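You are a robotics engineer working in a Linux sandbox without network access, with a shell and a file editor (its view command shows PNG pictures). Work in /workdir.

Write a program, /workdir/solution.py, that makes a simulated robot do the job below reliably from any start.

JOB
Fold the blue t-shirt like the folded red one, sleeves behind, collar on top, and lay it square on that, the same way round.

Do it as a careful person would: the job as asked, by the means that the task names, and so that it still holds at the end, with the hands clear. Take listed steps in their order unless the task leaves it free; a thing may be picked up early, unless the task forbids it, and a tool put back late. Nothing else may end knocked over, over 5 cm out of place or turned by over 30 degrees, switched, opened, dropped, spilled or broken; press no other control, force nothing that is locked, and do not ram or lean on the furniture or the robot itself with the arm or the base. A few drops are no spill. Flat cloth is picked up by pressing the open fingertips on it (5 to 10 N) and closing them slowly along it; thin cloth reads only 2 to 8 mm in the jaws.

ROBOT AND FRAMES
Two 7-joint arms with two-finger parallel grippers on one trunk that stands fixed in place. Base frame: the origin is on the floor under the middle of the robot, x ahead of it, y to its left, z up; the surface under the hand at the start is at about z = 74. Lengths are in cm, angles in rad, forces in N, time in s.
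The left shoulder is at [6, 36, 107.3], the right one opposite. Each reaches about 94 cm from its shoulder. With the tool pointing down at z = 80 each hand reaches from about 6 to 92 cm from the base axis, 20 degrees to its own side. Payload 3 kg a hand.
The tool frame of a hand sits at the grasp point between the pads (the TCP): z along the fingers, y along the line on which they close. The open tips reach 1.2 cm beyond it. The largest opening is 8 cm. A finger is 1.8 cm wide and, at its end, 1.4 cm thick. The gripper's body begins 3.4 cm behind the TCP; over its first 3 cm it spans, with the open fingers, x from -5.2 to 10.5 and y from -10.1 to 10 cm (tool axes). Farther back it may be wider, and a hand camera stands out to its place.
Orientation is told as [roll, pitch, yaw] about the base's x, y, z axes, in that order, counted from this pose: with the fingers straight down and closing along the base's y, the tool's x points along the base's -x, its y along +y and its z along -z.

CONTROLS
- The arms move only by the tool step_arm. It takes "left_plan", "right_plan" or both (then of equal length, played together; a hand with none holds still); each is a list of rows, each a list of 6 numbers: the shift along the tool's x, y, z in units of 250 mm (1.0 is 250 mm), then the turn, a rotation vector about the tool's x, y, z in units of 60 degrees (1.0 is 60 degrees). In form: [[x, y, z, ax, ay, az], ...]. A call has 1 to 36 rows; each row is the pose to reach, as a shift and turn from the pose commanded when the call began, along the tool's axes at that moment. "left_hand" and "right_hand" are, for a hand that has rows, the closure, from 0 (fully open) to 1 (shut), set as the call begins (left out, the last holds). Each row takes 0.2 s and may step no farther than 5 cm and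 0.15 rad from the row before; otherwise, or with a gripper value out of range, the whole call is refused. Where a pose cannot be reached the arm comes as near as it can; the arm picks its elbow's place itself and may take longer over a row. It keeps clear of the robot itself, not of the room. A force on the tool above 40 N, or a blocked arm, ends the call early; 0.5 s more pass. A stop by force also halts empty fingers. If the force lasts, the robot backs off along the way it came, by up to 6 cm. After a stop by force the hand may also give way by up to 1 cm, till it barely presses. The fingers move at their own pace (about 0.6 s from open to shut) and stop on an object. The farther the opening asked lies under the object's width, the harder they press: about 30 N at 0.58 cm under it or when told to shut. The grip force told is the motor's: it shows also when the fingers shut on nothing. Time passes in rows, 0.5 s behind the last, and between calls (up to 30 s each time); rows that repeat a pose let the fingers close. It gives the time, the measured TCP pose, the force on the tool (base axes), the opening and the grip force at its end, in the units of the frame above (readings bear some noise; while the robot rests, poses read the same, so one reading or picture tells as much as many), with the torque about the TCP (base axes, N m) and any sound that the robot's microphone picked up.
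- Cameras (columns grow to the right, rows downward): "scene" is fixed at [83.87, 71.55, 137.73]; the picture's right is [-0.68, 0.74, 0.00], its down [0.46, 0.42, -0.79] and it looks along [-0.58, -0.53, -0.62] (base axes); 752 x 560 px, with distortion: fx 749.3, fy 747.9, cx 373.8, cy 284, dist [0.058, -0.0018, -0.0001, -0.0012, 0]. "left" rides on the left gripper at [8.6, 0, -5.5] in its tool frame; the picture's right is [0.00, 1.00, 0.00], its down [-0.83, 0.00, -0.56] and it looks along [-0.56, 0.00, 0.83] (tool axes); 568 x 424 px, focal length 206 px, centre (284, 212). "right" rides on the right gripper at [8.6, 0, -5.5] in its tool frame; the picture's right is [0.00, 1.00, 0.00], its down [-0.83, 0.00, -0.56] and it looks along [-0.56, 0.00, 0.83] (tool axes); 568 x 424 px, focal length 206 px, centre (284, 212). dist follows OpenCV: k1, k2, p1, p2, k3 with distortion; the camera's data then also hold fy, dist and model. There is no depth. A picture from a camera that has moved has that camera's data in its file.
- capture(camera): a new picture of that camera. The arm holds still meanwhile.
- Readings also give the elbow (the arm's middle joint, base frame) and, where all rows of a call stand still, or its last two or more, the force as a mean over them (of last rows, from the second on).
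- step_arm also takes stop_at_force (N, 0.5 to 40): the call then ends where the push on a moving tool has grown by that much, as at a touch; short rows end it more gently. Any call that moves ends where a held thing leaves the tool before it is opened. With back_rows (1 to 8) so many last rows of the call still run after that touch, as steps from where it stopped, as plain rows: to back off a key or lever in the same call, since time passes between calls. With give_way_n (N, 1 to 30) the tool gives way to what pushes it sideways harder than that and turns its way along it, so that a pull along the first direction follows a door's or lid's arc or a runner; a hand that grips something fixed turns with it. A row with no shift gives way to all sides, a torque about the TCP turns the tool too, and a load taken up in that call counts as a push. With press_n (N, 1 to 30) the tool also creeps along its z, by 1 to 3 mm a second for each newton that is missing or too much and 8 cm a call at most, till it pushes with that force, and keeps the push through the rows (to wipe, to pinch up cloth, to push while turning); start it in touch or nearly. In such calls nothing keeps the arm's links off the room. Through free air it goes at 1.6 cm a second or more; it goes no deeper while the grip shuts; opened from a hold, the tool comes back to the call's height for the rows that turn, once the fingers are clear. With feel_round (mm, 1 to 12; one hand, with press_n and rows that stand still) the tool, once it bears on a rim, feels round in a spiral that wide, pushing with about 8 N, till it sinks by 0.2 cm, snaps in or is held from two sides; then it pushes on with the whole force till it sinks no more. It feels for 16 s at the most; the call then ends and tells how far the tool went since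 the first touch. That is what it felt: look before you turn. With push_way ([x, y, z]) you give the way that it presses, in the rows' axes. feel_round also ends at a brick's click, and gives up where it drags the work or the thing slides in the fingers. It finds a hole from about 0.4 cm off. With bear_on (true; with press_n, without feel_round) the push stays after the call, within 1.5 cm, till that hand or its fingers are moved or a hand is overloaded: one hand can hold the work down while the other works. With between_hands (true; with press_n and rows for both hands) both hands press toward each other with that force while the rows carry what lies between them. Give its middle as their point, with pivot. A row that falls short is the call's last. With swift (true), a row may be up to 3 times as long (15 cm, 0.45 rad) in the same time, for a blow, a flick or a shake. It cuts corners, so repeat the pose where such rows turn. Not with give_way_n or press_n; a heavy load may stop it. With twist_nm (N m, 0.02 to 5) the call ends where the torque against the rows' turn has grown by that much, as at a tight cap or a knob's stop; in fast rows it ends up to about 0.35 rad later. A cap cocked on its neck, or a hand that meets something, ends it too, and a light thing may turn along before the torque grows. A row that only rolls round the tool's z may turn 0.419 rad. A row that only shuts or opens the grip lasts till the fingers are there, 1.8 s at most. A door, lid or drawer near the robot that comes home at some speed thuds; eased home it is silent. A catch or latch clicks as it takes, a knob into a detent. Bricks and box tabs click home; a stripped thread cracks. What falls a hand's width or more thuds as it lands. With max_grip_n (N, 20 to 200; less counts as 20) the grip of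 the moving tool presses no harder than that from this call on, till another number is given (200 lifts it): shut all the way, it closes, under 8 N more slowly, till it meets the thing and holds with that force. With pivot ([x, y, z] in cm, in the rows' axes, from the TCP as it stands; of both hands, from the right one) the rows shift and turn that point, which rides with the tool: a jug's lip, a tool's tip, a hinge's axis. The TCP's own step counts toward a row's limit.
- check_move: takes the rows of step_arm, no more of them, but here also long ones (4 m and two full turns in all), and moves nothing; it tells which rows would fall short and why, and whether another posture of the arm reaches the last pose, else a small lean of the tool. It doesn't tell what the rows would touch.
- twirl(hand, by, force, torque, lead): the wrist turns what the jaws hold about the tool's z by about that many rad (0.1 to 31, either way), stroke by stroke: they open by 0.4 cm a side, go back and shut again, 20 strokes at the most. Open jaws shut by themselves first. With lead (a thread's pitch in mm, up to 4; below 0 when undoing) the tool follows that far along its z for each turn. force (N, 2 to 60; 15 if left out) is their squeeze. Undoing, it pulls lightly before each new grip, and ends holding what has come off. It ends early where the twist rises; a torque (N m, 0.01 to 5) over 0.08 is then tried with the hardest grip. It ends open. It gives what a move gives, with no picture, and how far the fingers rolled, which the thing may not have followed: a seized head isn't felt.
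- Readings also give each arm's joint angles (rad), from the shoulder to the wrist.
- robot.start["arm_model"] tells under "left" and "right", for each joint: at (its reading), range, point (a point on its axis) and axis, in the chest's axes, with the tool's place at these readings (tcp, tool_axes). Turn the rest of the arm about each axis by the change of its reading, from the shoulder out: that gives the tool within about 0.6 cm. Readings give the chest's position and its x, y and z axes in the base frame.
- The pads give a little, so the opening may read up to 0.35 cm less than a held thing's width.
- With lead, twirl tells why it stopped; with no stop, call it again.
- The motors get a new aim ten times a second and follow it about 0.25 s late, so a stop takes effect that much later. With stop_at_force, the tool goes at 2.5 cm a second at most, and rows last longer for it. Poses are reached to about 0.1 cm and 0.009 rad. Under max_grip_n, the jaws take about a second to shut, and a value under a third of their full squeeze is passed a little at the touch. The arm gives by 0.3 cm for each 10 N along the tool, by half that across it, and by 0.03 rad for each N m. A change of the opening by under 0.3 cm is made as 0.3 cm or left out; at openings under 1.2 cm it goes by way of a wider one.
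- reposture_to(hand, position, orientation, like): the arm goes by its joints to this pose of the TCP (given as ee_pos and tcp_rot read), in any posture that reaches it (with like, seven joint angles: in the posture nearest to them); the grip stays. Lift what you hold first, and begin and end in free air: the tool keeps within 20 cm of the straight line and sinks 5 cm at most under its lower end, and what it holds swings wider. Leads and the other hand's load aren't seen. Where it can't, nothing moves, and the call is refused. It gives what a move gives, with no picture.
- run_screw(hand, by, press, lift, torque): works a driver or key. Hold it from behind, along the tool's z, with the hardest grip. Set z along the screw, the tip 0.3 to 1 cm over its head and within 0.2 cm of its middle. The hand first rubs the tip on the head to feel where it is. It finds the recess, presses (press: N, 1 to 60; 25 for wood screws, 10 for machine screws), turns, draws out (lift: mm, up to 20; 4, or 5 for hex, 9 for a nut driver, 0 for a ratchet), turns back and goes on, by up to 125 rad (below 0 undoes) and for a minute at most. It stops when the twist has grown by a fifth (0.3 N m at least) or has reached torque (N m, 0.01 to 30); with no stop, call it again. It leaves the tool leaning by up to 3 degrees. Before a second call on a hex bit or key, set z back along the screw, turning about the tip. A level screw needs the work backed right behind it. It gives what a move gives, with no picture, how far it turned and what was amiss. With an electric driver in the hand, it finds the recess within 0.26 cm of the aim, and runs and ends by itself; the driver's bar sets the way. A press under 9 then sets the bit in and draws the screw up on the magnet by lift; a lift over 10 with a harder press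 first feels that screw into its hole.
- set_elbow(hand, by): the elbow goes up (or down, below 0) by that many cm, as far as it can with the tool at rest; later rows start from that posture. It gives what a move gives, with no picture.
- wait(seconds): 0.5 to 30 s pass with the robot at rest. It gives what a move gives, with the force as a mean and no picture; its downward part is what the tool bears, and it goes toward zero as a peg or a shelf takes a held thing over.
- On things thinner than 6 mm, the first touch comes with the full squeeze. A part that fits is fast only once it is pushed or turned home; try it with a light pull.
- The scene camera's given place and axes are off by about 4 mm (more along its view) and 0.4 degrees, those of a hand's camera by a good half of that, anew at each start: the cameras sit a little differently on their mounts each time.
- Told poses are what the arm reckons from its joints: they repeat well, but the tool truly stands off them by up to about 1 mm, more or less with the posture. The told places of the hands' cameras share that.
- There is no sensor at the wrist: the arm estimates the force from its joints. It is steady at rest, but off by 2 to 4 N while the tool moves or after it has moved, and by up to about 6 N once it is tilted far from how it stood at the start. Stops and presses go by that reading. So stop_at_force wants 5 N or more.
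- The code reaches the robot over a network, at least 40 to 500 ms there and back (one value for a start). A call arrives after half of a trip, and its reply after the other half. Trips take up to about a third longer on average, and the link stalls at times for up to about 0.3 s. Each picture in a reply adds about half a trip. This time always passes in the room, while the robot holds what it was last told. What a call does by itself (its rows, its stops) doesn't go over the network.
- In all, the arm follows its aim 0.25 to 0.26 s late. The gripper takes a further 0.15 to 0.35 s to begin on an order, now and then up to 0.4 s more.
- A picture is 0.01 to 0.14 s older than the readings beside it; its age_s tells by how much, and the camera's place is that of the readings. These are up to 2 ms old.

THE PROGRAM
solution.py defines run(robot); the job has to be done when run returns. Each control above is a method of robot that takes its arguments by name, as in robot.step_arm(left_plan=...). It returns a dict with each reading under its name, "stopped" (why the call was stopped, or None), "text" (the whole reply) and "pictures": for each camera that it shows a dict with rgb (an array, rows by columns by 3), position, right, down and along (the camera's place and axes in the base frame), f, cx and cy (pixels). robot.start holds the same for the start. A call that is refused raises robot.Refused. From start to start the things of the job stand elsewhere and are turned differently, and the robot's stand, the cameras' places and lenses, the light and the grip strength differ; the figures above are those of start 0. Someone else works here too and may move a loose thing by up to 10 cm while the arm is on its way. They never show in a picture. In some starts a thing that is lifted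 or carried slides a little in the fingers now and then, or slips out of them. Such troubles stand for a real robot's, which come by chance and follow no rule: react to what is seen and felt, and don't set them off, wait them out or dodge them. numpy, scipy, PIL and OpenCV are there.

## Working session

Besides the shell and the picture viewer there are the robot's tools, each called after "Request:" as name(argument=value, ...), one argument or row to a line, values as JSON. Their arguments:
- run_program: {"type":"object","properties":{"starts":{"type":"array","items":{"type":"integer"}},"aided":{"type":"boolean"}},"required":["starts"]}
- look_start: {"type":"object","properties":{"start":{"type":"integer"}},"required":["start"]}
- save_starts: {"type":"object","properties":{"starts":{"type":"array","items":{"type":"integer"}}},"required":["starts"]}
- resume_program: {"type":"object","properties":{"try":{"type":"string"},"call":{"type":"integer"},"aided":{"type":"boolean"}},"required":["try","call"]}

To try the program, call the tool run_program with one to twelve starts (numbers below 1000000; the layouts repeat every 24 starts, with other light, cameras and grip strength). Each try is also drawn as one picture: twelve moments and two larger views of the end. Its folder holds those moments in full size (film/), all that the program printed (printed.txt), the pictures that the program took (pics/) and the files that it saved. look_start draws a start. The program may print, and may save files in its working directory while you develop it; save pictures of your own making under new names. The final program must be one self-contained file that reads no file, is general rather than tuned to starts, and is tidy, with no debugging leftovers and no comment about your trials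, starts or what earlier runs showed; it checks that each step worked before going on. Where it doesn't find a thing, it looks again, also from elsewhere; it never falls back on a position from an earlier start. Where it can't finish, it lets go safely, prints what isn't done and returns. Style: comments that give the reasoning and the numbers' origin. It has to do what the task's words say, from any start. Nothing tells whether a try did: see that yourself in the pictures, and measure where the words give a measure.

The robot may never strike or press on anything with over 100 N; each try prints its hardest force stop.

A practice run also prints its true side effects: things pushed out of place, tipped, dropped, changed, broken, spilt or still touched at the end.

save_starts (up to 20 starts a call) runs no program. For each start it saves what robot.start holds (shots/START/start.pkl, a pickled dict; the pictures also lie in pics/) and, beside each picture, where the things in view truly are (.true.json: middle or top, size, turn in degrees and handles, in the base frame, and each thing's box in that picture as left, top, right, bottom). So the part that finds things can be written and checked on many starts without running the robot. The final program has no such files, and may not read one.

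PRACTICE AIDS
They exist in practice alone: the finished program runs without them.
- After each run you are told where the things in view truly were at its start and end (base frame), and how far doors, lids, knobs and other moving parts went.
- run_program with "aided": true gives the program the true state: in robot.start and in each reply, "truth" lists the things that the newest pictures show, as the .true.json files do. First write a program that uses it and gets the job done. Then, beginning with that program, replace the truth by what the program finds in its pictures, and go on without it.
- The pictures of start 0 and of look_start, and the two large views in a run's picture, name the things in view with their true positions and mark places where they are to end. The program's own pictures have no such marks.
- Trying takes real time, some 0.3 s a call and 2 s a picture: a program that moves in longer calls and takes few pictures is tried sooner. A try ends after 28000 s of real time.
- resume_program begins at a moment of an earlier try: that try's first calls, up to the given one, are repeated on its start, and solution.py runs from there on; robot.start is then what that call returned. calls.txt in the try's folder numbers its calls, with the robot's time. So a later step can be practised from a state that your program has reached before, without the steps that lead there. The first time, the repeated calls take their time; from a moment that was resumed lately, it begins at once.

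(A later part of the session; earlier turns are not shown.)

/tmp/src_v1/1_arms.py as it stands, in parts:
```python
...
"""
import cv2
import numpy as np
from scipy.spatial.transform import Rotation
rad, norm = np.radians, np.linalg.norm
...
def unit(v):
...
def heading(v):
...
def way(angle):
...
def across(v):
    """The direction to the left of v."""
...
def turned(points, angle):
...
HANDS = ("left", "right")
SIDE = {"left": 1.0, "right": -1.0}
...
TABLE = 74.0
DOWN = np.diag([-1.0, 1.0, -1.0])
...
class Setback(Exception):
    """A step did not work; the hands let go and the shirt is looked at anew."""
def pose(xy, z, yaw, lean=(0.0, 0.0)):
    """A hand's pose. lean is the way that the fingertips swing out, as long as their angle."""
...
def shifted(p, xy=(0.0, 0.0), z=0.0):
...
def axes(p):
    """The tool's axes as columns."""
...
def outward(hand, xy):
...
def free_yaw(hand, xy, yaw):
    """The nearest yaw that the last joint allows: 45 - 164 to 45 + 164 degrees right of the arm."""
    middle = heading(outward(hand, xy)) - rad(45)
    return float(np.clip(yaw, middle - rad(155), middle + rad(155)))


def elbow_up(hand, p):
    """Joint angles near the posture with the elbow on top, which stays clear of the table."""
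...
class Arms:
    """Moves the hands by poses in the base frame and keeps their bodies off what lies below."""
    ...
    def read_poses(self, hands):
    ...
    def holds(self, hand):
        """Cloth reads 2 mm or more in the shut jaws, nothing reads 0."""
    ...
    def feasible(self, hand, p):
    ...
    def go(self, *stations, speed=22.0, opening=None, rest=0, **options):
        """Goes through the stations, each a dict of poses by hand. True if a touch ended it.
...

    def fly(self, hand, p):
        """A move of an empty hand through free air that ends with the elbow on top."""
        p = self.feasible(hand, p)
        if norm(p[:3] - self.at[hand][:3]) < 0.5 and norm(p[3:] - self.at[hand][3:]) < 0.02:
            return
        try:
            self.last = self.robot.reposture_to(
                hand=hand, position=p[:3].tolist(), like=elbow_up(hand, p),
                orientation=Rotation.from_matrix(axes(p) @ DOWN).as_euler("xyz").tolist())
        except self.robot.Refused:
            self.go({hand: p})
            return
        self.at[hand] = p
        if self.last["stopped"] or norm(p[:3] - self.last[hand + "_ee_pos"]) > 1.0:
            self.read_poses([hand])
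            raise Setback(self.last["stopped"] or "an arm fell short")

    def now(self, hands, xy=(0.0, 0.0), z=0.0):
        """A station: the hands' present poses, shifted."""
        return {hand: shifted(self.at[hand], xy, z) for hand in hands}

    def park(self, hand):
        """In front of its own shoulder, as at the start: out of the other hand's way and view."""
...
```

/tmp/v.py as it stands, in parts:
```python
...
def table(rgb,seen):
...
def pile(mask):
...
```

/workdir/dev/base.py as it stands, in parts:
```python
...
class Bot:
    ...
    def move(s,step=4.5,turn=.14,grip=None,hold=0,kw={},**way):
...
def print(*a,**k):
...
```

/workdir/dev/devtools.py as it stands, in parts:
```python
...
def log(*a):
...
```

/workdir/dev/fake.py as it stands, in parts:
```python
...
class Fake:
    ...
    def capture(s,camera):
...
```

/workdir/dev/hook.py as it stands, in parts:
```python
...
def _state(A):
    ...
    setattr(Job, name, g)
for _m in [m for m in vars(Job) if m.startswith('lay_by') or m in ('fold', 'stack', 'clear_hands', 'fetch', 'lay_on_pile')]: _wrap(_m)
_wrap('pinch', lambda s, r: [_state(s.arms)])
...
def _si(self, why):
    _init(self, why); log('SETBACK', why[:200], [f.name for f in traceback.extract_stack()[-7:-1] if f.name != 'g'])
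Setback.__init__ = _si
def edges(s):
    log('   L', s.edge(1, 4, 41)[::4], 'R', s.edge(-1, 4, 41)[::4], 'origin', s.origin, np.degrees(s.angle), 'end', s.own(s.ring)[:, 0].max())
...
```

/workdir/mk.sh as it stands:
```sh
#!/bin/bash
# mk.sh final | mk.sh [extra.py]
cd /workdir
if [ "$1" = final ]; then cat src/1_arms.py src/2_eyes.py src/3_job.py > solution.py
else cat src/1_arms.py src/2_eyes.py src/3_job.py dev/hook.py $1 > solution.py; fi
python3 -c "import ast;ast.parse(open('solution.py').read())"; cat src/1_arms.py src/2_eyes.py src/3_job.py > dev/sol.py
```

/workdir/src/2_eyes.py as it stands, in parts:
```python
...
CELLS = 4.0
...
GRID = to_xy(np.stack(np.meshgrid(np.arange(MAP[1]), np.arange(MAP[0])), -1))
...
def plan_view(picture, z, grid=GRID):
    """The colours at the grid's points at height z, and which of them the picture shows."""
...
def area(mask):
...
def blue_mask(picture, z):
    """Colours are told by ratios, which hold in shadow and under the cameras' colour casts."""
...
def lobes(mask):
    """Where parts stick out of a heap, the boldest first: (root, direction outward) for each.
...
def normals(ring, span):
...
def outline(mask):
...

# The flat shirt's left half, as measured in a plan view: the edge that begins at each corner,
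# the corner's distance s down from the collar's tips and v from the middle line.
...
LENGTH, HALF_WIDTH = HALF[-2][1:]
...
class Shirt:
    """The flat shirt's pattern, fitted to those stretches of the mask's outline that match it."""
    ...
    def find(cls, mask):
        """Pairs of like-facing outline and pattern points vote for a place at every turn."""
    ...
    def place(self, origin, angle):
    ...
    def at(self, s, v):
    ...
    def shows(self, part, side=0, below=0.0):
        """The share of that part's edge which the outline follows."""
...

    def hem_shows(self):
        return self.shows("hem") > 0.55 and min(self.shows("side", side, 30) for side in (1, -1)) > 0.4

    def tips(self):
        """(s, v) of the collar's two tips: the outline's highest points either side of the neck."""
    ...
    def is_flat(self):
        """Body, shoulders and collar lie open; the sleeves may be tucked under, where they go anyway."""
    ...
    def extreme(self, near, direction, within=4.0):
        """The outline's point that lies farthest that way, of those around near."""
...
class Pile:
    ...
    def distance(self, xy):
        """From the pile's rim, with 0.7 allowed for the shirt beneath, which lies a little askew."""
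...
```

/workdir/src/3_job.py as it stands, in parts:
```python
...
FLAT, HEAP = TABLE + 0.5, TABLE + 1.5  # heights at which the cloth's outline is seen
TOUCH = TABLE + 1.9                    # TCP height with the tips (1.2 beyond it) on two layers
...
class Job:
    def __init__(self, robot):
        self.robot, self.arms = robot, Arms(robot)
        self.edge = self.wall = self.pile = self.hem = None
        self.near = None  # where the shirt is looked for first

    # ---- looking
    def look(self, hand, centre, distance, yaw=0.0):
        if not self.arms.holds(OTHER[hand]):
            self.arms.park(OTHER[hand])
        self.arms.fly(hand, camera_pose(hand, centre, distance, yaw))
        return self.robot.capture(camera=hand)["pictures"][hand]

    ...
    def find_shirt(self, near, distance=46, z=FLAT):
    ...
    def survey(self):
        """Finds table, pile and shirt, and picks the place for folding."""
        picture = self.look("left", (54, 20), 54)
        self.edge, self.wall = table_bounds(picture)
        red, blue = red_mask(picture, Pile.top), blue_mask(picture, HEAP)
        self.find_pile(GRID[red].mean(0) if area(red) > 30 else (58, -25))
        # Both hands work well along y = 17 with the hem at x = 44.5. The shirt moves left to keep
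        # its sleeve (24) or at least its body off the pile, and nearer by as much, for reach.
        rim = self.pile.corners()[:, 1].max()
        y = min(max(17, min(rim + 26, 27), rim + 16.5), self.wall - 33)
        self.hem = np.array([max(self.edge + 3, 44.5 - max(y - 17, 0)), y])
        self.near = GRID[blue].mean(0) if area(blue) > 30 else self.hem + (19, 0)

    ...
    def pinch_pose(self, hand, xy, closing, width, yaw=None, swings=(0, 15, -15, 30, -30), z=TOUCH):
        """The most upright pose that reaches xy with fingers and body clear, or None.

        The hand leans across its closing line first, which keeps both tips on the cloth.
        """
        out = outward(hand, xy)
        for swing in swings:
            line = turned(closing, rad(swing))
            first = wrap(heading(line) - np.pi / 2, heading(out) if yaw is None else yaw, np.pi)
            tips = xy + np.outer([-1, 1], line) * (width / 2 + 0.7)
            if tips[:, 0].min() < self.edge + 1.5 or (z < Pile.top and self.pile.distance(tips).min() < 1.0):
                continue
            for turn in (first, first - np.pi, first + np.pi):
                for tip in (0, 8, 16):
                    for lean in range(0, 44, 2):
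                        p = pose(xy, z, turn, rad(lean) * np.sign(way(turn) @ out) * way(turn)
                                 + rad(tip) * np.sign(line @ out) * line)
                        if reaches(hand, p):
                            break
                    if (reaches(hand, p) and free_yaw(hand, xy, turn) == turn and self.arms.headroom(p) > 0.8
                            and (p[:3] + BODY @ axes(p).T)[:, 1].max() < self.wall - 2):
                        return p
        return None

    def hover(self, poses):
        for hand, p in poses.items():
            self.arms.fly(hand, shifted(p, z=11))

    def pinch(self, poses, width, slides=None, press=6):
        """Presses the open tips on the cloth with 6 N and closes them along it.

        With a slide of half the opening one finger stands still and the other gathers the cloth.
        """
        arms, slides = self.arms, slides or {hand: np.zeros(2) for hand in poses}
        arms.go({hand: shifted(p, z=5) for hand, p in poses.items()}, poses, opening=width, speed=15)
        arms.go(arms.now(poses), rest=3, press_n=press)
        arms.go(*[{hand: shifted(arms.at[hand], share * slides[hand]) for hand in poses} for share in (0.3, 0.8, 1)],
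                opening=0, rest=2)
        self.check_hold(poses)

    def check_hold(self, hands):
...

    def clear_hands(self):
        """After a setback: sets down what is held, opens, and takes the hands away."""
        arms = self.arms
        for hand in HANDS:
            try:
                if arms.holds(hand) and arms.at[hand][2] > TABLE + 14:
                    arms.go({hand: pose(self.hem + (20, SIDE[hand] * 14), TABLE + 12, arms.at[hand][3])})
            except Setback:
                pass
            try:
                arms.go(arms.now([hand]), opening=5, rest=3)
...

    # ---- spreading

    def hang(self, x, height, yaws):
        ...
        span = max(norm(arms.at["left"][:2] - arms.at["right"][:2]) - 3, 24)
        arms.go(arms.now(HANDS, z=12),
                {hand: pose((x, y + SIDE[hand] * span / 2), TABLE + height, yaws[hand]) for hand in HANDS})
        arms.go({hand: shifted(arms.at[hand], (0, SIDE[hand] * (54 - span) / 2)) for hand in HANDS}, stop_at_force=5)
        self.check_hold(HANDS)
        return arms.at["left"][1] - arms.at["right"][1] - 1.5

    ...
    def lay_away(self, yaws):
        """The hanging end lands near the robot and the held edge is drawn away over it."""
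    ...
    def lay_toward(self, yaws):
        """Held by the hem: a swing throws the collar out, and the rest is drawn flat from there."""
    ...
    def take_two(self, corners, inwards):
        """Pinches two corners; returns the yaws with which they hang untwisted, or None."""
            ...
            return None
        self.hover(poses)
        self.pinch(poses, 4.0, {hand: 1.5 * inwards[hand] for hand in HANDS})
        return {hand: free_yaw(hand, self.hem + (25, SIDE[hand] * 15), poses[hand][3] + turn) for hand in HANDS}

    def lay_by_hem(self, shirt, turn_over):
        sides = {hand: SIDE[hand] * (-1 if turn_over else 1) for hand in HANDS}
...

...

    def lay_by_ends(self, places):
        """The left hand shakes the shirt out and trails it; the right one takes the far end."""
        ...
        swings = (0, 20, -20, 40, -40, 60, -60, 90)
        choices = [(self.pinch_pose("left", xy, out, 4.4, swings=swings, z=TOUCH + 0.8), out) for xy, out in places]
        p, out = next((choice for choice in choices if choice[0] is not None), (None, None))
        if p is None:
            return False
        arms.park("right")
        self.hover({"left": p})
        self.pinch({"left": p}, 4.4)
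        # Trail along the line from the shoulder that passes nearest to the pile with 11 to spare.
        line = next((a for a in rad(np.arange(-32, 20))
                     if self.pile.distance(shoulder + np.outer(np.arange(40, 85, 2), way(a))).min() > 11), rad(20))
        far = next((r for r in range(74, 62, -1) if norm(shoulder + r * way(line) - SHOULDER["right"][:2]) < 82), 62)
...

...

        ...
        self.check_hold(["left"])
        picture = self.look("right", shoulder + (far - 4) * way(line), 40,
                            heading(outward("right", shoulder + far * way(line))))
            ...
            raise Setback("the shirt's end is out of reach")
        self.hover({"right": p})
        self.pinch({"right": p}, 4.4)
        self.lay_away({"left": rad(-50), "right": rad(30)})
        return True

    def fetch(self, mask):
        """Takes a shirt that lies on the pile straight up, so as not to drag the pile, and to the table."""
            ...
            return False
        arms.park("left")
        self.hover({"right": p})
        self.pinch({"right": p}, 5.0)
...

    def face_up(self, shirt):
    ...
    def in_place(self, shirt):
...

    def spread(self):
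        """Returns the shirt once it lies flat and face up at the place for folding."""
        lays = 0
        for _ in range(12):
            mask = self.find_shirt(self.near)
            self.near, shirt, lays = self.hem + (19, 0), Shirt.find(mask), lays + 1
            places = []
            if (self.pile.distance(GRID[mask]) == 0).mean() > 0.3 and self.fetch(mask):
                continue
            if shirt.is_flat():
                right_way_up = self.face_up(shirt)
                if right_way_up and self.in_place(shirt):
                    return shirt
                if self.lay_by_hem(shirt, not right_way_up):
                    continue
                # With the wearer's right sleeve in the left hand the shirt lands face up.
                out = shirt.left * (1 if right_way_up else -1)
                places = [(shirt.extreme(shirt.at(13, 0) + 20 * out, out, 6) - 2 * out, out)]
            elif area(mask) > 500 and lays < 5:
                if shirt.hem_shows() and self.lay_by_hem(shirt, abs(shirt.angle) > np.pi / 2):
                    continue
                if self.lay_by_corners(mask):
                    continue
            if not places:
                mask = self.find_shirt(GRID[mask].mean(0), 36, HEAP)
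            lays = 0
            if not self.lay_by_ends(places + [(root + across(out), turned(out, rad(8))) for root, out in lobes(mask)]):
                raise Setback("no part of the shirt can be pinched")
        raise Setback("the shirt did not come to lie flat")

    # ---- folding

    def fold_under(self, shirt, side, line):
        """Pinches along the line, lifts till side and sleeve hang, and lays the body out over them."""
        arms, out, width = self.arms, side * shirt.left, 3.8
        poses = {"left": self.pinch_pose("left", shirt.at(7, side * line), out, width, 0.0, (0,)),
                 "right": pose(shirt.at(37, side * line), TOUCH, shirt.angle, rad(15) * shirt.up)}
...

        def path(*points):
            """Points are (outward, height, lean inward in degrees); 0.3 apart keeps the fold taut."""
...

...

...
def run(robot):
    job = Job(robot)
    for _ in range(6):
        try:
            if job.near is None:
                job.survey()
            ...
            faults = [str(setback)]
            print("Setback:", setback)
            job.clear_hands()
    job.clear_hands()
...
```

```bash
cd /workdir; grep -E "^   fit" runs/041_start0/log.txt | sed -n '7,10p' | cut -c1-130; cp -r src /tmp/src_v2; python3 - <<'E'
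import re
def sub(s,a,b):
    assert s.count(a)==1,(a,s.count(a)); return s.replace(a,b)
def between(s,a,b,new):
    i=s.index(a); j=s.index(b,i); return s[:i]+new+s[j:]
s=open('src/1_arms.py').read()
s=sub(s,'''    """The nearest yaw that the last joint allows: 45 - 164 to 45 + 164 degrees right of the arm."""
    middle = heading(outward(hand, xy)) - rad(45)
    return float(np.clip(yaw, middle - rad(155), middle + rad(155)))''','''    """The nearest yaw that the last joint allows: 164 degrees either way from 45 degrees inward."""
    middle = heading(outward(hand, xy)) - SIDE[hand] * rad(45)
    return float(np.clip(yaw, middle - rad(150), middle + rad(150)))''')
s=between(s,'    def fly(self','    def now(self','''    def repose(self, hand, p):
        """Goes by the joints, into the posture with the elbow on top. False if that is refused."""
        try:
            self.last = self.robot.reposture_to(
                hand=hand, position=p[:3].tolist(), like=elbow_up(hand, p),
                orientation=Rotation.from_matrix(axes(p) @ DOWN).as_euler("xyz").tolist())
        except self.robot.Refused as refusal:
            self.refusal = refusal
            return False
        self.at[hand] = p
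        if self.last["stopped"] or norm(p[:3] - self.last[hand + "_ee_pos"]) > 1.0:
            self.read_poses([hand])
            raise Setback(self.last["stopped"] or "an arm fell short")
        return True

    def fly(self, hand, p):
        """A move of an empty hand through free air."""
        p = self.feasible(hand, p)
        there = norm(p[:3] - self.at[hand][:3]) < 0.5 and norm(p[3:] - self.at[hand][3:]) < 0.02
        if not there and not self.repose(hand, p):
            self.go({hand: p})

''')
open('src/1_arms.py','w').write(s)

s=open('src/2_eyes.py').read()
s=sub(s,'''    def hem_shows(self):
        return self.shows("hem") > 0.55 and min(self.shows("side", side, 30) for side in (1, -1)) > 0.4

''','''    def hem_corner(self, side):
        return self.extreme(self.at(LENGTH, side * HALF_WIDTH), side * self.left - self.up)

''')
s=sub(s,'''# The flat shirt's left half''','''def find_hem(picture, mask, z):
    """The hem's corners and the way from it into the cloth, or None if it doesn't lie free.

    The hem is a straight stretch of the outline, about 30 long, that shows a dark seam 1 to 2
    inside it or ends in two right angles. Either will do: a blurred picture hides the seam.
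    """
    ring = outline(mask)
    count, facing = len(ring), normals(ring, 4)
    smooth = np.mean([np.roll(ring, k, 0) for k in range(-2, 3)], axis=0)
    light = np.log(plan_view(picture, z, smooth - np.arange(0.2, 2.7, 0.2)[:, None, None] * facing)[0].sum(2) + 10)
    light = np.mean([np.roll(light, k, 1) for k in range(-5, 6)], axis=0)
    seam = np.clip((np.minimum(light[:-6], light[6:]) - light[3:-3]).max(0) / 0.06, 0, 1)  # 6 % darker
    bend = -(np.roll(normals(ring, 3), 4, 0) * np.roll(normals(ring, 3), -4, 0)).sum(1)
    corners = np.nonzero((bend == np.max([np.roll(bend, k) for k in range(-5, 6)], axis=0)) & (bend > -0.65))[0]
    best, hem = 1.95, None  # a straight edge alone scores 1.2
    for i in corners:
        for j in corners:
            steps, length, along = (j - i) % count, norm(ring[j] - ring[i]), unit(ring[j] - ring[i])
            if 24 < length < 34 and 0.5 * steps < 1.35 * length:
                inner, beyond = np.arange(i + 4, i + steps - 3) % count, np.arange(6, 26)
                square = min((way_out * facing[(end + way_out * beyond) % count] @ along > 0.94).mean()
                             for end, way_out in ((i, -1), (j, 1)))
                score = (1.2 * (abs(facing[inner] @ along) < 0.26).mean() + 1.2 * seam[inner].mean() + square
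                         - 0.05 * abs(length - 29.5))
                if score > best:
                    best, hem = score, (ring[i], ring[j], -unit(facing[inner].mean(0)))
    return hem


# The flat shirt's left half''')
open('src/2_eyes.py','w').write(s)

s=open('src/3_job.py').read()
s=sub(s,'''        self.near = None  # where the shirt is looked for first
''','''        self.near = self.picture = None  # where the shirt is looked for first; the newest picture
        self.lays = self.misses = 0      # lays since the last shaking out; pinches that caught nothing
''')
s=sub(s,'''        return self.robot.capture(camera=hand)["pictures"][hand]''','''        self.picture = self.robot.capture(camera=hand)["pictures"][hand]
        return self.picture''')
s=sub(s,'self.wall - 33)','self.wall - 37.5)')
s=between(s,'    def hover(self','    def pinch(self','''    def hover(self, poses):
        """Brings the hands over their places. The right one passes under the left forearm, so it
        stops short and low, and comes in on a straight line with the pinch's first move."""
        for hand in reversed(HANDS):
            if not self.arms.holds(hand) and (hand == "right") == ("left" in poses):
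                self.arms.park(hand)
        for hand, p in poses.items():
            short = -13 * outward(hand, p) * (hand == "right" and len(poses) == 2)
            self.arms.fly(hand, shifted(p, short, 8 if short.any() else 11))

''')
s=sub(s,'rest=3, press_n=press)','rest=7, press_n=press)')
s=between(s,'    def clear_hands(self','    # ---- spreading','''    def set_down(self):
        """After a setback: takes what still hangs from the hands to the free part of the table."""
        arms = self.arms
        hands = [hand for hand in HANDS if arms.holds(hand) and arms.at[hand][2] > TABLE + 12]
        self.clear_hands(hand for hand in HANDS if hand not in hands)
        if hands:
            x, y, z = np.mean([arms.at[hand][:3] for hand in hands], axis=0)
            shift, rise = self.hem + (18, 0) - (x, y), max(TABLE + 42 - z, 0)
            try:
                arms.go(arms.now(hands, z=rise), arms.now(hands, shift, rise), arms.now(hands, shift + (6, 0), TABLE + 10 - z))
            except Setback as setback:
                print("The shirt could not be set down gently:", setback)
            self.clear_hands(hands)

    def clear_hands(self, hands=HANDS):
        arms = self.arms
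        for hand in hands:
            for _ in range(2):  # a blocked arm gets free by way of its elbow
                try:
                    arms.go(arms.now([hand]), opening=5, rest=3)
                    arms.go(arms.now([hand], -4 * outward(hand, arms.at[hand]), max(2.0, 92 - arms.at[hand][2])))
                    arms.park(hand)
                    break
                except Setback as setback:
                    print(f"The {hand} hand was held up on its way out: {setback}")
                    with suppress(Setback):
                        arms.repose(hand, shifted(arms.at[hand], (0, -SIDE[hand] * 2), 3))

''')
s=between(s,'        arms.go(arms.now(HANDS, z=12),','        self.check_hold(HANDS)\n        return arms.at["left"][1]','''
        def station(x):
            return {hand: pose((x, y + SIDE[hand] * span / 2), TABLE + height, yaws[hand]) for hand in HANDS}

        # Straight moves leave the upper arm swung to where the hand came from, and then the
        # elbow backs into the wall. At x = 57 the upper arm stands upright and is set straight.
        arms.go(arms.now(HANDS, z=12), station(57))
        arms.repose("left", arms.at["left"])
        arms.go(station(x))
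        arms.go({hand: shifted(arms.at[hand], (0, SIDE[hand] * (52 - span) / 2)) for hand in HANDS}, stop_at_force=5)
''')
s=between(s,'    def lay_by_hem(self','    def lay_by_ends','''    def lay_by_hem(self, left, right, up):
        """Takes the hem's two corners, each with the hand of that name. False if they are out of reach."""
        along = unit(left - right)
        yaws = self.take_two({"left": left, "right": right}, {hand: unit(up - SIDE[hand] * along) for hand in HANDS})
        if yaws:
            self.lay_toward(yaws)
        return bool(yaws)

    def lay_by_corners(self, mask):
        """Held by a sleeve and the opposite hem corner, the shirt comes to lie as a triangle.

        Its apex is the other sleeve and lies nearer to the hem corner. The apex and the farther end
        are thus both sleeves, from which the hem hangs free.
        """
        points = GRID[mask]
        left, apex, right = (points[np.argmax(points @ toward)] for toward in ((0.3, 1), (-1, 0), (0.3, -1)))
        corners = dict(zip(HANDS, (apex, right) if 2 * apex[1] - left[1] - right[1] > 14 else (left, apex)))
        if norm(corners["left"] - corners["right"]) < 24:
            return False
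        yaws = self.take_two(corners, {hand: unit(points[norm(points - c, axis=1) < 5].mean(0) - c)
                                       for hand, c in corners.items()})
        if yaws:
            self.lay_away(yaws)
        return bool(yaws)

''')
s=between(s,'        choices = [(self.pinch_pose("left"','        # Trail along','''        choices = [(self.pinch_pose("left", xy, out, 4.4, swings=swings, z=TOUCH + 0.8), out) for xy, out in places]
        choices = [choice for choice in choices if choice[0] is not None]
        if not choices:
            raise Setback("no part of the shirt can be pinched")
        p, out = choices[self.misses % len(choices)]
        self.misses += 1
        self.hover({"left": p})
        self.pinch({"left": p}, 4.4)
        self.lays = self.misses = 0
''')
s=between(s,'        picture = self.look("right", shoulder','        self.hover({"right": p})\n        self.pinch({"right": p}, 4.4)','''        for _ in range(4):
            picture = self.look("right", shoulder + (far - 4) * way(line), 40,
                                heading(outward("right", shoulder + far * way(line))))
            points = GRID[blue_mask(picture, FLAT)]
            if len(points) < 60 * CELLS ** 2:
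                raise Setback("the trailed shirt was not seen")
            tip = points[np.argmax(points @ way(line - rad(25)))]
            tip = tip + 2 * unit(points[norm(points - tip, axis=1) < 5].mean(0) - tip)
            p = self.pinch_pose("right", tip, way(line), 4.4, swings=swings, z=TOUCH + 0.5)
            if p is not None:
                break
            arms.go(arms.now(["left"], z=9))  # this draws the far end nearer
        else:
            raise Setback("the shirt's end is out of reach")
''')
s=sub(s,'''        self.lay_away({"left": rad(-50), "right": rad(30)})
        return True
''','''        self.lay_away({"left": rad(-50), "right": rad(30)})
''')
s=sub(s,'''        arms.park("left")
        self.hover({"right": p})''','''        self.hover({"right": p})''')
s=between(s,'    def spread(self','    # ---- folding','''    def spread(self):
        """Returns the shirt once it lies flat and face up at the place for folding.

        Whichever corner the left hand takes first, one of that side stays in it from lay to lay.
        With the wearer's right side in the left hand the shirt thus ends face up.
        """
        for _ in range(16):
            mask = self.find_shirt(self.near)
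            self.near, self.lays = self.hem + (19, 0), self.lays + 1
            if (self.pile.distance(GRID[mask]) == 0).mean() > 0.3 and self.fetch(mask):
                continue
            shirt, hem, places = Shirt.find(mask), find_hem(self.picture, mask, FLAT), []
            hopeful = self.lays <= 5 and area(mask) > 500
            if shirt.is_flat():
                side = 1 if self.face_up(shirt) else -1
                if side == 1 and self.in_place(shirt):
                    return shirt
                if hopeful and self.lay_by_hem(shirt.hem_corner(side), shirt.hem_corner(-side), shirt.up):
                    continue
                out, corner = side * shirt.left, unit(side * shirt.left - shirt.up)
                places = [(shirt.extreme(shirt.at(13, 0) + 20 * out, out, 6) - 2 * out, out),
                          (shirt.hem_corner(side) - 2 * corner, corner)]
            elif hopeful:
                right, left = sorted(hem[:2], key=lambda corner: corner @ (0.5, 1)) if hem else (None, None)
                if hem and (self.lay_by_hem(left, right, hem[2]) or self.lay_by_hem(right, left, hem[2])):
                    continue
                if self.lay_by_corners(mask):
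                    continue
            if not places:
                mask = self.find_shirt(GRID[mask].mean(0), 36, HEAP)
            self.lay_by_ends(places + [(root + across(out), turned(out, rad(8))) for root, out in lobes(mask)])
        raise Setback("the shirt did not come to lie flat")

''')
s=between(s,'        poses = {"left": self.pinch_pose("left", shirt.at(7','        self.hover(poses)\n        self.pinch(poses, width, {hand: -out','''        # Both hands lean forward: that lifts the left forearm and draws the right wrist from under it.
        poses = {"left": pose(shirt.at(7, side * line), TOUCH, shirt.angle, rad(17) * shirt.up),
                 "right": pose(shirt.at(38.5, side * line), TOUCH, shirt.angle, rad(19) * shirt.up)}
''')
s=s.replace('for _ in range(6):\n        try:\n            if job.near','for _ in range(12):\n        try:\n            if job.near').replace('''            print("Setback:", setback)
            job.clear_hands()''','''            print("Setback:", setback)
            job.set_down()''')
open('src/3_job.py','w').write(s)
s=open('src/1_arms.py').read()
s=sub(s,'import cv2\n','from contextlib import suppress\n\nimport cv2\n'); open('src/1_arms.py','w').write(s)
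s=open('dev/hook.py').read()
s=sub(s,"    return p\nJob.look = _look","    self.picture = p\n    return p\nJob.look = _look")
s=sub(s,"'clear_hands', 'fetch'","'set_down', 'fetch'")
s=sub(s,"def edges(s):",'''_rp = Arms.repose
def _repose(self, hand, p):
    r = _rp(self, hand, p)
    if not r: log('   REFUSED', hand, p[:3], np.degrees(p[3:]), str(self.refusal)[:200], _state(self))
    return r
Arms.repose = _repose
_ch = Job.check_hold
def _check(self, hands):
    if not all(self.arms.holds(h) for h in hands): log('   LOST', _state(self.arms))
    _ch(self, hands)
Job.check_hold = _check
_go = Arms.go
def _g(self, *a, **k):
    try: return _go(self, *a, **k)
    except Setback: log('   at', _state(self), 'elbow', self.last['left_elbow'], 'F', self.last['left_ft_force'], self.last['right_ft_force']); raise
Arms.go = _g
_fh = find_hem
def find_hem(*a):
    r = _fh(*a)
    if r: log('   hem', *r)
    return r
def edges(s):''')
s=s.replace("if f.name != 'g'","if f.name not in ('g', '_g', '_check', '_repose')")
open('dev/hook.py','w').write(s)
E
cat > dev/x10.py <<'E'
@guarded
def run(robot):
    job = Job(robot); job.survey(); arms = job.arms; h = job.hem
    Job.check_hold = lambda s, hands: None
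    def fake(s, poses, *a, **k):
        arms.go({hand: shifted(p, z=5) for hand, p in poses.items()}, speed=15); log('   pinch', _state(arms), 'elbow', arms.last['left_elbow'])
    Job.pinch = fake
    st = robot.step_arm
    Job.sweep = lambda s, span, yaws, path, speed: (arms.go(*[{hand: pose((x, h[1] + SIDE[hand] * min(span, 47 if speed < 30 and path[0][1] > 5 else 29) / 2), TABLE + max(z, 8), yaws[hand], (rad(lean), 0)) for hand in HANDS} for x, z, lean in path], speed=speed), log('   elbow', arms.last['left_elbow']))
    hang = Job.hang
    def hg(s, *a):
        r = hang(s, *a); log('   elbow', arms.last['left_elbow'], arms.last['left_joint angles']); return r
    Job.hang = hg
    def attempt(name, f):
        log(name, arms.last['clock']); job.look('left', h + (19, 0), 46)
        try: log('  ->', f())
        except Setback: job.set_down()
    A = np.array; d = h - (48, 17)
    attempt('side right', lambda: job.lay_by_hem(A([84.1, 4.6]) + d, A([56.3, -2.1]) + d, way(rad(100))))
    attempt('side right swapped', lambda: job.lay_by_hem(A([54., 0]) + d, A([83, 2]) + d, way(rad(92))))
    attempt('side left', lambda: job.lay_by_hem(A([81, 37.]) + d, A([53, 35]) + d, way(rad(-90))))
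    def trail():
        arms.go({'left': pose((70, 10), 120, 0)}, {'left': pose((39, 24), 85, rad(-80))}); arms.fly('right', pose((76, 3), 85, rad(60)))
        job.lay_away({"left": rad(-50), "right": rad(30)})
    attempt('trail', trail)
    def fold():
        s = Shirt.__new__(Shirt); s.place(h + (42.5, 0), -0.03); job.find_shirt = lambda *a: 1 / 0
        g = arms.go
        def low(*st, **k): return g(*[{hand: np.r_[p[:2], max(p[2], 80), p[3:]] for hand, p in x.items()} for x in st], **k)
        arms.go = low
        try: job.fold_under(s, 1, 8.3)
        except ZeroDivisionError: pass
    attempt('fold', fold)
E
./mk.sh dev/x10.py
```

```text
   fit [75.2, 26.5] -2.34 area 1324.25 stray 0.31 hem/col/sides/sh [0.9, 0.2, 1.0, 0.9, 0.5, 0.8]
   fit [56.4, -6.6] -88.09 area 560.94 stray 51.12 hem/col/sides/sh [1.0, 0.0, 0.6, 0.0, 0.0, 0.0]
   fit [53.1, 8.7] -36.92 area 389.94 stray 1.81 hem/col/sides/sh [0.0, 0.5, 0.0, 0.0, 0.0, 0.7]
   fit [42.6, 0.7] -101.13 area 492.69 stray 8.94 hem/col/sides/sh [0.0, 0.3, 0.0, 0.0, 0.9, 0.3]
```

Request:
run_program(
  starts=[8,7,0],
  aided=true,
)

```text
start 8: the program ran to its end; ended at 167 s after 65 calls; force stops 0; side effects: none; picture: runs/046_start8/film.png
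truly, at the start (base frame, cm): blue t-shirt middle [68.9, 18.3, 76.8], its own corners (two of the hem, then the upper outer ends) [[65.6, 14.3, 74.2], [66.2, 20.5, 74.2], [62.0, 21.5, 75.0], [72.0, 12.1, 74.1]], the middle of its top edge [74.2, 21.7, 75.5], 20% lying open; folded red t-shirt middle [63.1, -24.1, 77.1], turned -75.0 degrees; folded cream t-shirt middle [64.1, -22.9, 75.0], turned -77.0 degrees
truly, at the end (base frame, cm): blue t-shirt middle [68.9, 18.3, 76.8], its own corners (two of the hem, then the upper outer ends) [[65.6, 14.3, 74.2], [66.2, 20.5, 74.2], [62.0, 21.5, 75.0], [72.0, 12.1, 74.1]], the middle of its top edge [74.2, 21.7, 75.5], 20% lying open

start 7: the program ran to its end; ended at 183 s after 75 calls; force stops 0; side effects: none; picture: runs/046_start7/film.png
truly, at the start (base frame, cm): blue t-shirt middle [66.7, -0.3, 76.8], its own corners (two of the hem, then the upper outer ends) [[62.9, -3.8, 74.2], [64.2, 2.2, 74.2], [60.2, 3.7, 75.0], [69.0, -6.8, 74.1]], the middle of its top edge [72.3, 2.4, 75.5], 20% lying open; folded red t-shirt middle [65.9, -38.1, 77.1], turned -88.0 degrees; folded cream t-shirt middle [66.9, -37.6, 75.0], turned -90.0 degrees
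truly, at the end (base frame, cm): blue t-shirt middle [66.7, -0.3, 76.8], its own corners (two of the hem, then the upper outer ends) [[62.9, -3.8, 74.2], [64.2, 2.2, 74.2], [60.2, 3.7, 75.0], [69.0, -6.8, 74.1]], the middle of its top edge [72.3, 2.4, 75.5], 20% lying open
The left hand was held up on its way out: stopped in row 2 (left hand): the arm was blocked (forearm on something outside); the commanded pose is now the measured one

start 0: the program ran to its end; ended at 163 s after 55 calls; force stops 0; side effects: none; picture: runs/046_start0/film.png
truly, at the start (base frame, cm): blue t-shirt middle [57.7, 33.6, 76.8], its own corners (two of the hem, then the upper outer ends) [[53.0, 31.4, 74.2], [56.1, 36.7, 74.2], [52.7, 39.4, 75.0], [57.9, 26.7, 74.1]], the middle of its top edge [63.9, 34.5, 75.5], 20% lying open; folded red t-shirt middle [63.0, -2.3, 77.1], turned -63.0 degrees; folded cream t-shirt middle [63.7, -1.9, 75.0], turned -65.0 degrees
truly, at the end (base frame, cm): blue t-shirt middle [57.7, 33.6, 76.8], its own corners (two of the hem, then the upper outer ends) [[53.0, 31.4, 74.2], [56.1, 36.7, 74.2], [52.7, 39.4, 75.0], [57.9, 26.7, 74.1]], the middle of its top edge [63.9, 34.5, 75.5], 20% lying open; folded cream t-shirt middle [63.7, -1.9, 75.0], turned -65.0 degrees; folded red t-shirt middle [63.0, -2.3, 77.1], turned -63.0 degrees
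```

```bash
cd /workdir; for s in 8 7 0; do echo == $s; grep -v "^p[0-9]" runs/046_start$s/log.txt | cut -c1-330; done
```

```text
== 8
   survey 45.0 69.0 [63.0, -24.2] 15.95 22.78 19.02 hem [48.0, 17.0]
side right 12.3
lay_by_hem
   pinch L[83.0, 5.3, 80.9] y-123 l[13, -9] w7.99 R[57.0, -1.0, 80.9] y-33 l[0, 0] w7.99 elbow [36.2, 24.8, 112.59]
   hang 50.5
   elbow [6.91, 37.52, 139.9] [0.066, -0.229, -0.185, 1.936, -0.045, 1.429, -0.925]
   elbow [21.9, 33.4, 135.71]
   elbow [21.12, 33.3, 136.18]
  -> True
side right swapped 48.5
lay_by_hem
   REFUSED right [70.5, -3.0, 83.9] [213.0, 23.5, 15.2] it found no way there; nothing moved L[54.9, 0.9, 86.9] y-42 l[0, 0] w4.00 R[42.0, -36.0, 106.0] y0 l[0, 0] w4.00
SETBACK an arm fell short ['lay_by_hem', 'take_two', 'fake', 'go']
   at L[54.8, 1.0, 82.1] y-42 l[0, 0] w4.00 R[77.4, 0.5, 82.1] y212 l[24, 15] w4.00 elbow [25.13, 22.7, 130.29] F [-0.6, 1.0, 0.6] [-1.7, -0.7, -0.9]
set_down
side left 81.8
lay_by_hem
   pinch L[80.1, 36.0, 80.9] y-42 l[0, 0] w5.00 R[54.0, 34.1, 81.0] y227 l[18, 19] w5.00 elbow [36.3, 36.51, 119.39]
   hang 50.5
   elbow [6.78, 37.59, 139.9] [0.08, -0.229, -0.199, 1.936, -0.044, 1.431, 0.644]
   elbow [21.98, 33.2, 135.7]
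   elbow [20.98, 33.21, 136.19]
  -> True
trail 114.1
   hang 50.5
   elbow [1.9, 36.5, 139.69] [-0.059, -0.379, -0.093, 2.34, -0.035, 1.176, -1.007]
   elbow [36.51, 37.42, 118.9]
  -> None
fold 145.1
   pinch L[83.8, 25.5, 80.9] y-1 l[17, -1] w4.00 R[52.3, 26.5, 80.9] y-1 l[19, -1] w4.00 elbow [36.2, 31.38, 118.7]
  -> None
== 7
   survey 39.25 54.25 [66.3, -37.9] 3.01 22.93 19.05 hem [44.5, 16.8]
side right 11.4
lay_by_hem
   pinch L[79.5, 5.0, 81.0] y-123 l[7, -4] w8.00 R[53.5, -1.3, 80.9] y-33 l[0, 0] w8.00 elbow [35.39, 23.93, 114.88]
   hang 50.5
   elbow [3.4, 37.88, 139.8] [0.087, -0.335, -0.197, 2.04, -0.066, 1.429, -0.911]
   elbow [20.39, 33.09, 136.49]
   elbow [19.49, 32.99, 136.91]
SETBACK stopped in row 7 (left hand): the arm was blocked (forearm on something outside); the commanded pose is now the measured one ['lay_by_hem', 'lay_toward', 'let_go', 'go']
   at L[44.6, 31.2, 92.8] y-47 l[15, 0] w4.00 R[44.7, 2.2, 92.9] y43 l[15, 0] w4.00 elbow [6.01, 43.0, 139.2] F [1.4, 2.4, -1.4] [2.0, 0.0, -0.1]
set_down
SETBACK stopped in row 2 (left hand): the arm was blocked (forearm on something outside); the commanded pose is now the measured one ['attempt', 'set_down', 'clear_hands', 'go']
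   at L[44.4, 31.1, 92.7] y-47 l[15, 0] w5.01 R[44.7, 2.3, 93.0] y43 l[15, 0] w4.00 elbow [5.69, 42.01, 139.38] F [0.7, 1.3, -1.2] [1.4, 0.7, 0.8]
side right swapped 63.3
lay_by_hem
   REFUSED right [67.1, -3.5, 83.9] [48.0, 9.4, 10.4] it found no way there; nothing moved L[51.4, 0.7, 86.9] y-42 l[0, 0] w5.01 R[42.0, -36.0, 106.0] y0 l[0, 0] w5.01
   pinch L[51.4, 0.7, 80.9] y-42 l[0, 0] w5.01 R[78.6, 2.5, 80.8] y47 l[9, 10] w5.01 elbow [23.89, 22.3, 130.91]
   hang 50.5
   elbow [3.29, 37.6, 139.81] [0.054, -0.337, -0.171, 2.04, -0.052, 1.435, -2.47]
   elbow [20.4, 33.2, 136.49]
   elbow [19.5, 33.1, 136.89]
  -> True
side left 98.9
lay_by_hem
   pinch L[76.6, 35.9, 80.8] y-42 l[0, 0] w4.00 R[50.4, 33.9, 81.0] y47 l[11, 12] w4.00 elbow [34.69, 36.19, 122.79]
   hang 26.26
   elbow [3.39, 36.19, 139.88] [0.11, -0.335, 0.009, 2.046, 0.0, 1.429, 0.867]
   elbow [20.21, 32.82, 136.49]
   elbow [19.2, 32.11, 136.92]
  -> True
trail 132.4
   hang 50.5
   elbow [-3.19, 36.19, 138.6] [-0.063, -0.538, -0.098, 2.47, -0.056, 1.21, -0.997]
   elbow [34.21, 37.09, 123.69]
  -> None
fold 161.9
   pinch L[80.3, 25.2, 80.9] y-1 l[17, -1] w4.00 R[48.8, 26.2, 80.9] y-1 l[19, -1] w4.00 elbow [34.79, 31.1, 121.81]
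  -> None
== 0
   survey 29.75 84.0 [62.6, -2.6] 27.26 22.69 19.02 hem [34.0, 27.5]
side right 14.0
lay_by_hem
   pinch L[69.0, 15.8, 81.0] y-123 l[0, 0] w8.00 R[43.0, 9.5, 80.9] y-33 l[0, 0] w8.00 elbow [31.59, 28.39, 126.1]
   hang 50.5
   elbow [0.88, 36.99, 139.51] [-0.15, -0.401, -0.213, 2.094, -0.082, 1.438, -1.15]
   elbow [14.02, 37.31, 138.89]
   elbow [12.91, 37.5, 139.19]
  -> True
side right swapped 54.3
lay_by_hem
   REFUSED right [57.8, 5.3, 83.9] [228.0, 7.3, -3.9] it found no way there; nothing moved L[40.8, 11.5, 86.9] y-42 l[0, 0] w4.00 R[42.0, -36.0, 106.0] y0 l[0, 0] w4.00
   pinch L[40.8, 11.4, 80.9] y-42 l[0, 0] w4.00 R[68.0, 13.4, 80.9] y227 l[7, -4] w4.00 elbow [19.18, 28.4, 136.2]
   hang 50.5
   elbow [0.88, 37.09, 139.53] [-0.145, -0.4, -0.218, 2.094, -0.084, 1.436, -2.705]
   elbow [14.09, 37.2, 138.9]
   elbow [12.81, 37.5, 139.19]
  -> True
side left 102.7
lay_by_hem
  -> False
trail 110.7
   hang 50.5
   elbow [-9.31, 32.52, 135.91] [-0.326, -0.749, -0.195, 2.606, -0.14, 1.281, -1.302]
   elbow [29.6, 40.71, 129.4]
  -> None
fold 138.9
   pinch L[69.7, 36.0, 80.9] y-1 l[17, -1] w4.00 R[38.3, 37.0, 80.9] y-1 l[19, -1] w4.00 elbow [30.7, 36.09, 128.71]
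  -> None
```

```bash
cd /workdir; cat > dev/x12.py <<'E'
@guarded
def run(robot):
    job = Job(robot); arms = job.arms
    def show(t): log(t, arms.at['left'][:3], 'e', np.array(arms.last['left_elbow']), np.round(arms.last['left_joint angles'], 2).tolist())
    for yl, yr, both in ((-47, 43, 1), (-47, 43, 0), (-135, 135, 1), (45, -45, 1)):
        log('yaw', yl, both); yaws = {'left': rad(yl), 'right': rad(yr)}; hands = HANDS if both else ['left']
        st = lambda x, z, lean=0, half=14.5: {h: pose((x, 17 + SIDE[h] * half), TABLE + z, yaws[h], (rad(lean), 0)) for h in hands}
        arms.park('right')
        for h in hands: arms.fly(h, st(57, 48)[h])
        show('57')
        arms.go(st(51, 48)); show('51')
        arms.go(st(86, 45), st(75, 30), st(62, 18), st(52, 10, 10), st(46, 8, 15), speed=70); show('swept')
        for z in (11, 15, 19, 25): arms.go(st(44.6, z, 15)); show('rise')
        arms.go(st(57, 48)); show('57')
E
./mk.sh dev/x12.py
```

```text
(no output)
```

Request:
run_program(
  starts=[0],
)

```text
start 0: the program ran to its end; ended at 98 s after 38 calls; force stops 0; side effects: none; picture: runs/047_start0/film.png
truly, at the start (base frame, cm): blue t-shirt middle [57.7, 33.6, 76.8], its own corners (two of the hem, then the upper outer ends) [[53.0, 31.4, 74.2], [56.1, 36.7, 74.2], [52.7, 39.4, 75.0], [57.9, 26.7, 74.1]], the middle of its top edge [63.9, 34.5, 75.5], 20% lying open; folded red t-shirt middle [63.0, -2.3, 77.1], turned -63.0 degrees; folded cream t-shirt middle [63.7, -1.9, 75.0], turned -65.0 degrees
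truly, at the end (base frame, cm): blue t-shirt middle [57.7, 33.6, 76.8], its own corners (two of the hem, then the upper outer ends) [[53.0, 31.4, 74.2], [56.1, 36.7, 74.2], [52.7, 39.4, 75.0], [57.9, 26.7, 74.1]], the middle of its top edge [63.9, 34.5, 75.5], 20% lying open
```

```bash
cd /workdir; cat runs/047_start0/log.txt | cut -c1-200
```

```text
yaw -47 1
57 [57.0, 31.5, 122.0] e [9.2, 35.7, 139.8] [0.07, -0.16, 0.01, 1.87, 0.0, 1.43, -0.73]
51 [51.0, 31.5, 122.0] e [3.1, 36.1, 139.8] [0.08, -0.34, 0.02, 2.05, 0.01, 1.43, -0.73]
swept [46.0, 31.5, 82.0] e [19.6, 33.4, 136.9] [0.35, 0.19, -0.27, 2.84, -0.2, -0.14, -0.52]
rise [44.6, 31.5, 85.0] e [15.0, 34.4, 138.7] [0.92, 0.04, -0.84, 2.9, -0.22, -0.05, -0.52]
rise [44.6, 31.5, 89.0] e [10.6, 43.7, 138.7] [1.09, -0.25, -1.18, 2.84, -0.99, 0.24, 0.02]
rise [44.6, 31.5, 93.0] e [6.0, 48.8, 137.3] [0.98, -0.47, -1.04, 2.83, -0.98, 0.47, -0.0]
rise [44.6, 31.5, 99.0] e [1.5, 53.1, 134.7] [0.94, -0.7, -0.91, 2.8, -0.9, 0.74, -0.06]
57 [57.0, 31.5, 122.0] e [11.1, 45.6, 138.1] [1.34, -0.39, -1.05, 1.86, -0.34, 1.48, -0.47]
yaw -47 0
57 [57.0, 31.5, 122.0] e [11.2, 45.6, 138.1] [1.35, -0.39, -1.05, 1.86, -0.34, 1.48, -0.47]
51 [51.0, 31.5, 122.0] e [7.3, 50.2, 136.7] [1.22, -0.58, -0.84, 2.03, -0.43, 1.53, -0.34]
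swept [46.0, 31.5, 82.0] e [17.1, 22.8, 135.0] [1.23, 0.35, -0.82, 2.65, 1.57, 0.13, -1.91]
rise [44.6, 31.5, 85.0] e [14.2, 28.1, 137.9] [1.45, 0.16, -1.08, 2.8, 1.1, 0.04, -1.52]
rise [44.6, 31.5, 89.0] e [7.6, 23.9, 137.6] [2.15, 0.35, -1.78, 2.83, 1.06, 0.28, -1.44]
rise [44.6, 31.5, 93.0] e [2.2, 20.4, 135.7] [2.3, 0.56, -1.97, 2.83, 1.03, 0.51, -1.4]
rise [44.6, 31.5, 99.0] e [-2.9, 17.9, 133.0] [2.38, 0.78, -2.14, 2.8, 0.93, 0.76, -1.34]
57 [57.0, 31.5, 122.0] e [9.7, 24.9, 137.8] [1.92, 0.41, -2.05, 1.85, 0.36, 1.5, -1.02]
yaw -135 1
57 [57.0, 31.5, 122.0] e [9.2, 35.8, 139.8] [0.11, -0.16, -0.02, 1.87, -0.0, 1.43, -2.26]
51 [51.0, 31.5, 122.0] e [3.4, 36.4, 139.9] [0.12, -0.34, -0.02, 2.05, -0.0, 1.43, -2.25]
swept [46.0, 31.5, 82.0] e [19.6, 33.2, 136.9] [0.37, 0.19, -0.28, 2.84, -0.19, -0.14, -2.07]
rise [44.6, 31.5, 85.0] e [15.1, 34.1, 138.6] [0.94, 0.04, -0.85, 2.91, -0.17, -0.06, -2.09]
rise [44.6, 31.5, 89.0] e [10.5, 44.5, 138.5] [1.12, -0.27, -1.21, 2.83, -1.03, 0.27, -1.48]
rise [44.6, 31.5, 93.0] e [6.1, 49.6, 137.0] [1.01, -0.49, -1.07, 2.83, -1.01, 0.49, -1.52]
rise [44.6, 31.5, 99.0] e [1.5, 53.7, 134.4] [0.95, -0.72, -0.92, 2.8, -0.92, 0.75, -1.59]
57 [57.0, 31.5, 122.0] e [11.4, 45.9, 138.0] [1.37, -0.4, -1.07, 1.85, -0.35, 1.5, -1.99]
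yaw 45 1
57 [57.0, 31.5, 122.0] e [9.2, 35.8, 139.8] [0.1, -0.16, -0.01, 1.87, -0.0, 1.44, 0.87]
51 [51.0, 31.5, 122.0] e [3.3, 36.2, 139.9] [0.1, -0.34, 0.0, 2.05, 0.0, 1.43, 0.88]
swept [46.0, 31.5, 82.0] e [19.6, 33.3, 136.9] [0.35, 0.18, -0.26, 2.85, -0.16, -0.15, 1.05]
rise [44.6, 31.5, 85.0] e [15.0, 34.3, 138.6] [0.83, 0.04, -0.74, 2.9, -0.14, -0.05, 1.02]
rise [44.6, 31.5, 89.0] e [10.5, 43.5, 138.8] [1.06, -0.24, -1.15, 2.84, -0.96, 0.24, 1.61]
rise [44.6, 31.5, 93.0] e [6.0, 48.8, 137.3] [0.98, -0.47, -1.04, 2.84, -0.98, 0.47, 1.59]
rise [44.6, 31.5, 99.0] e [1.4, 52.9, 134.9] [0.93, -0.7, -0.9, 2.8, -0.89, 0.73, 1.53]
57 [57.0, 31.5, 122.0] e [11.1, 45.2, 138.2] [1.33, -0.37, -1.05, 1.85, -0.32, 1.48, 1.13]
```

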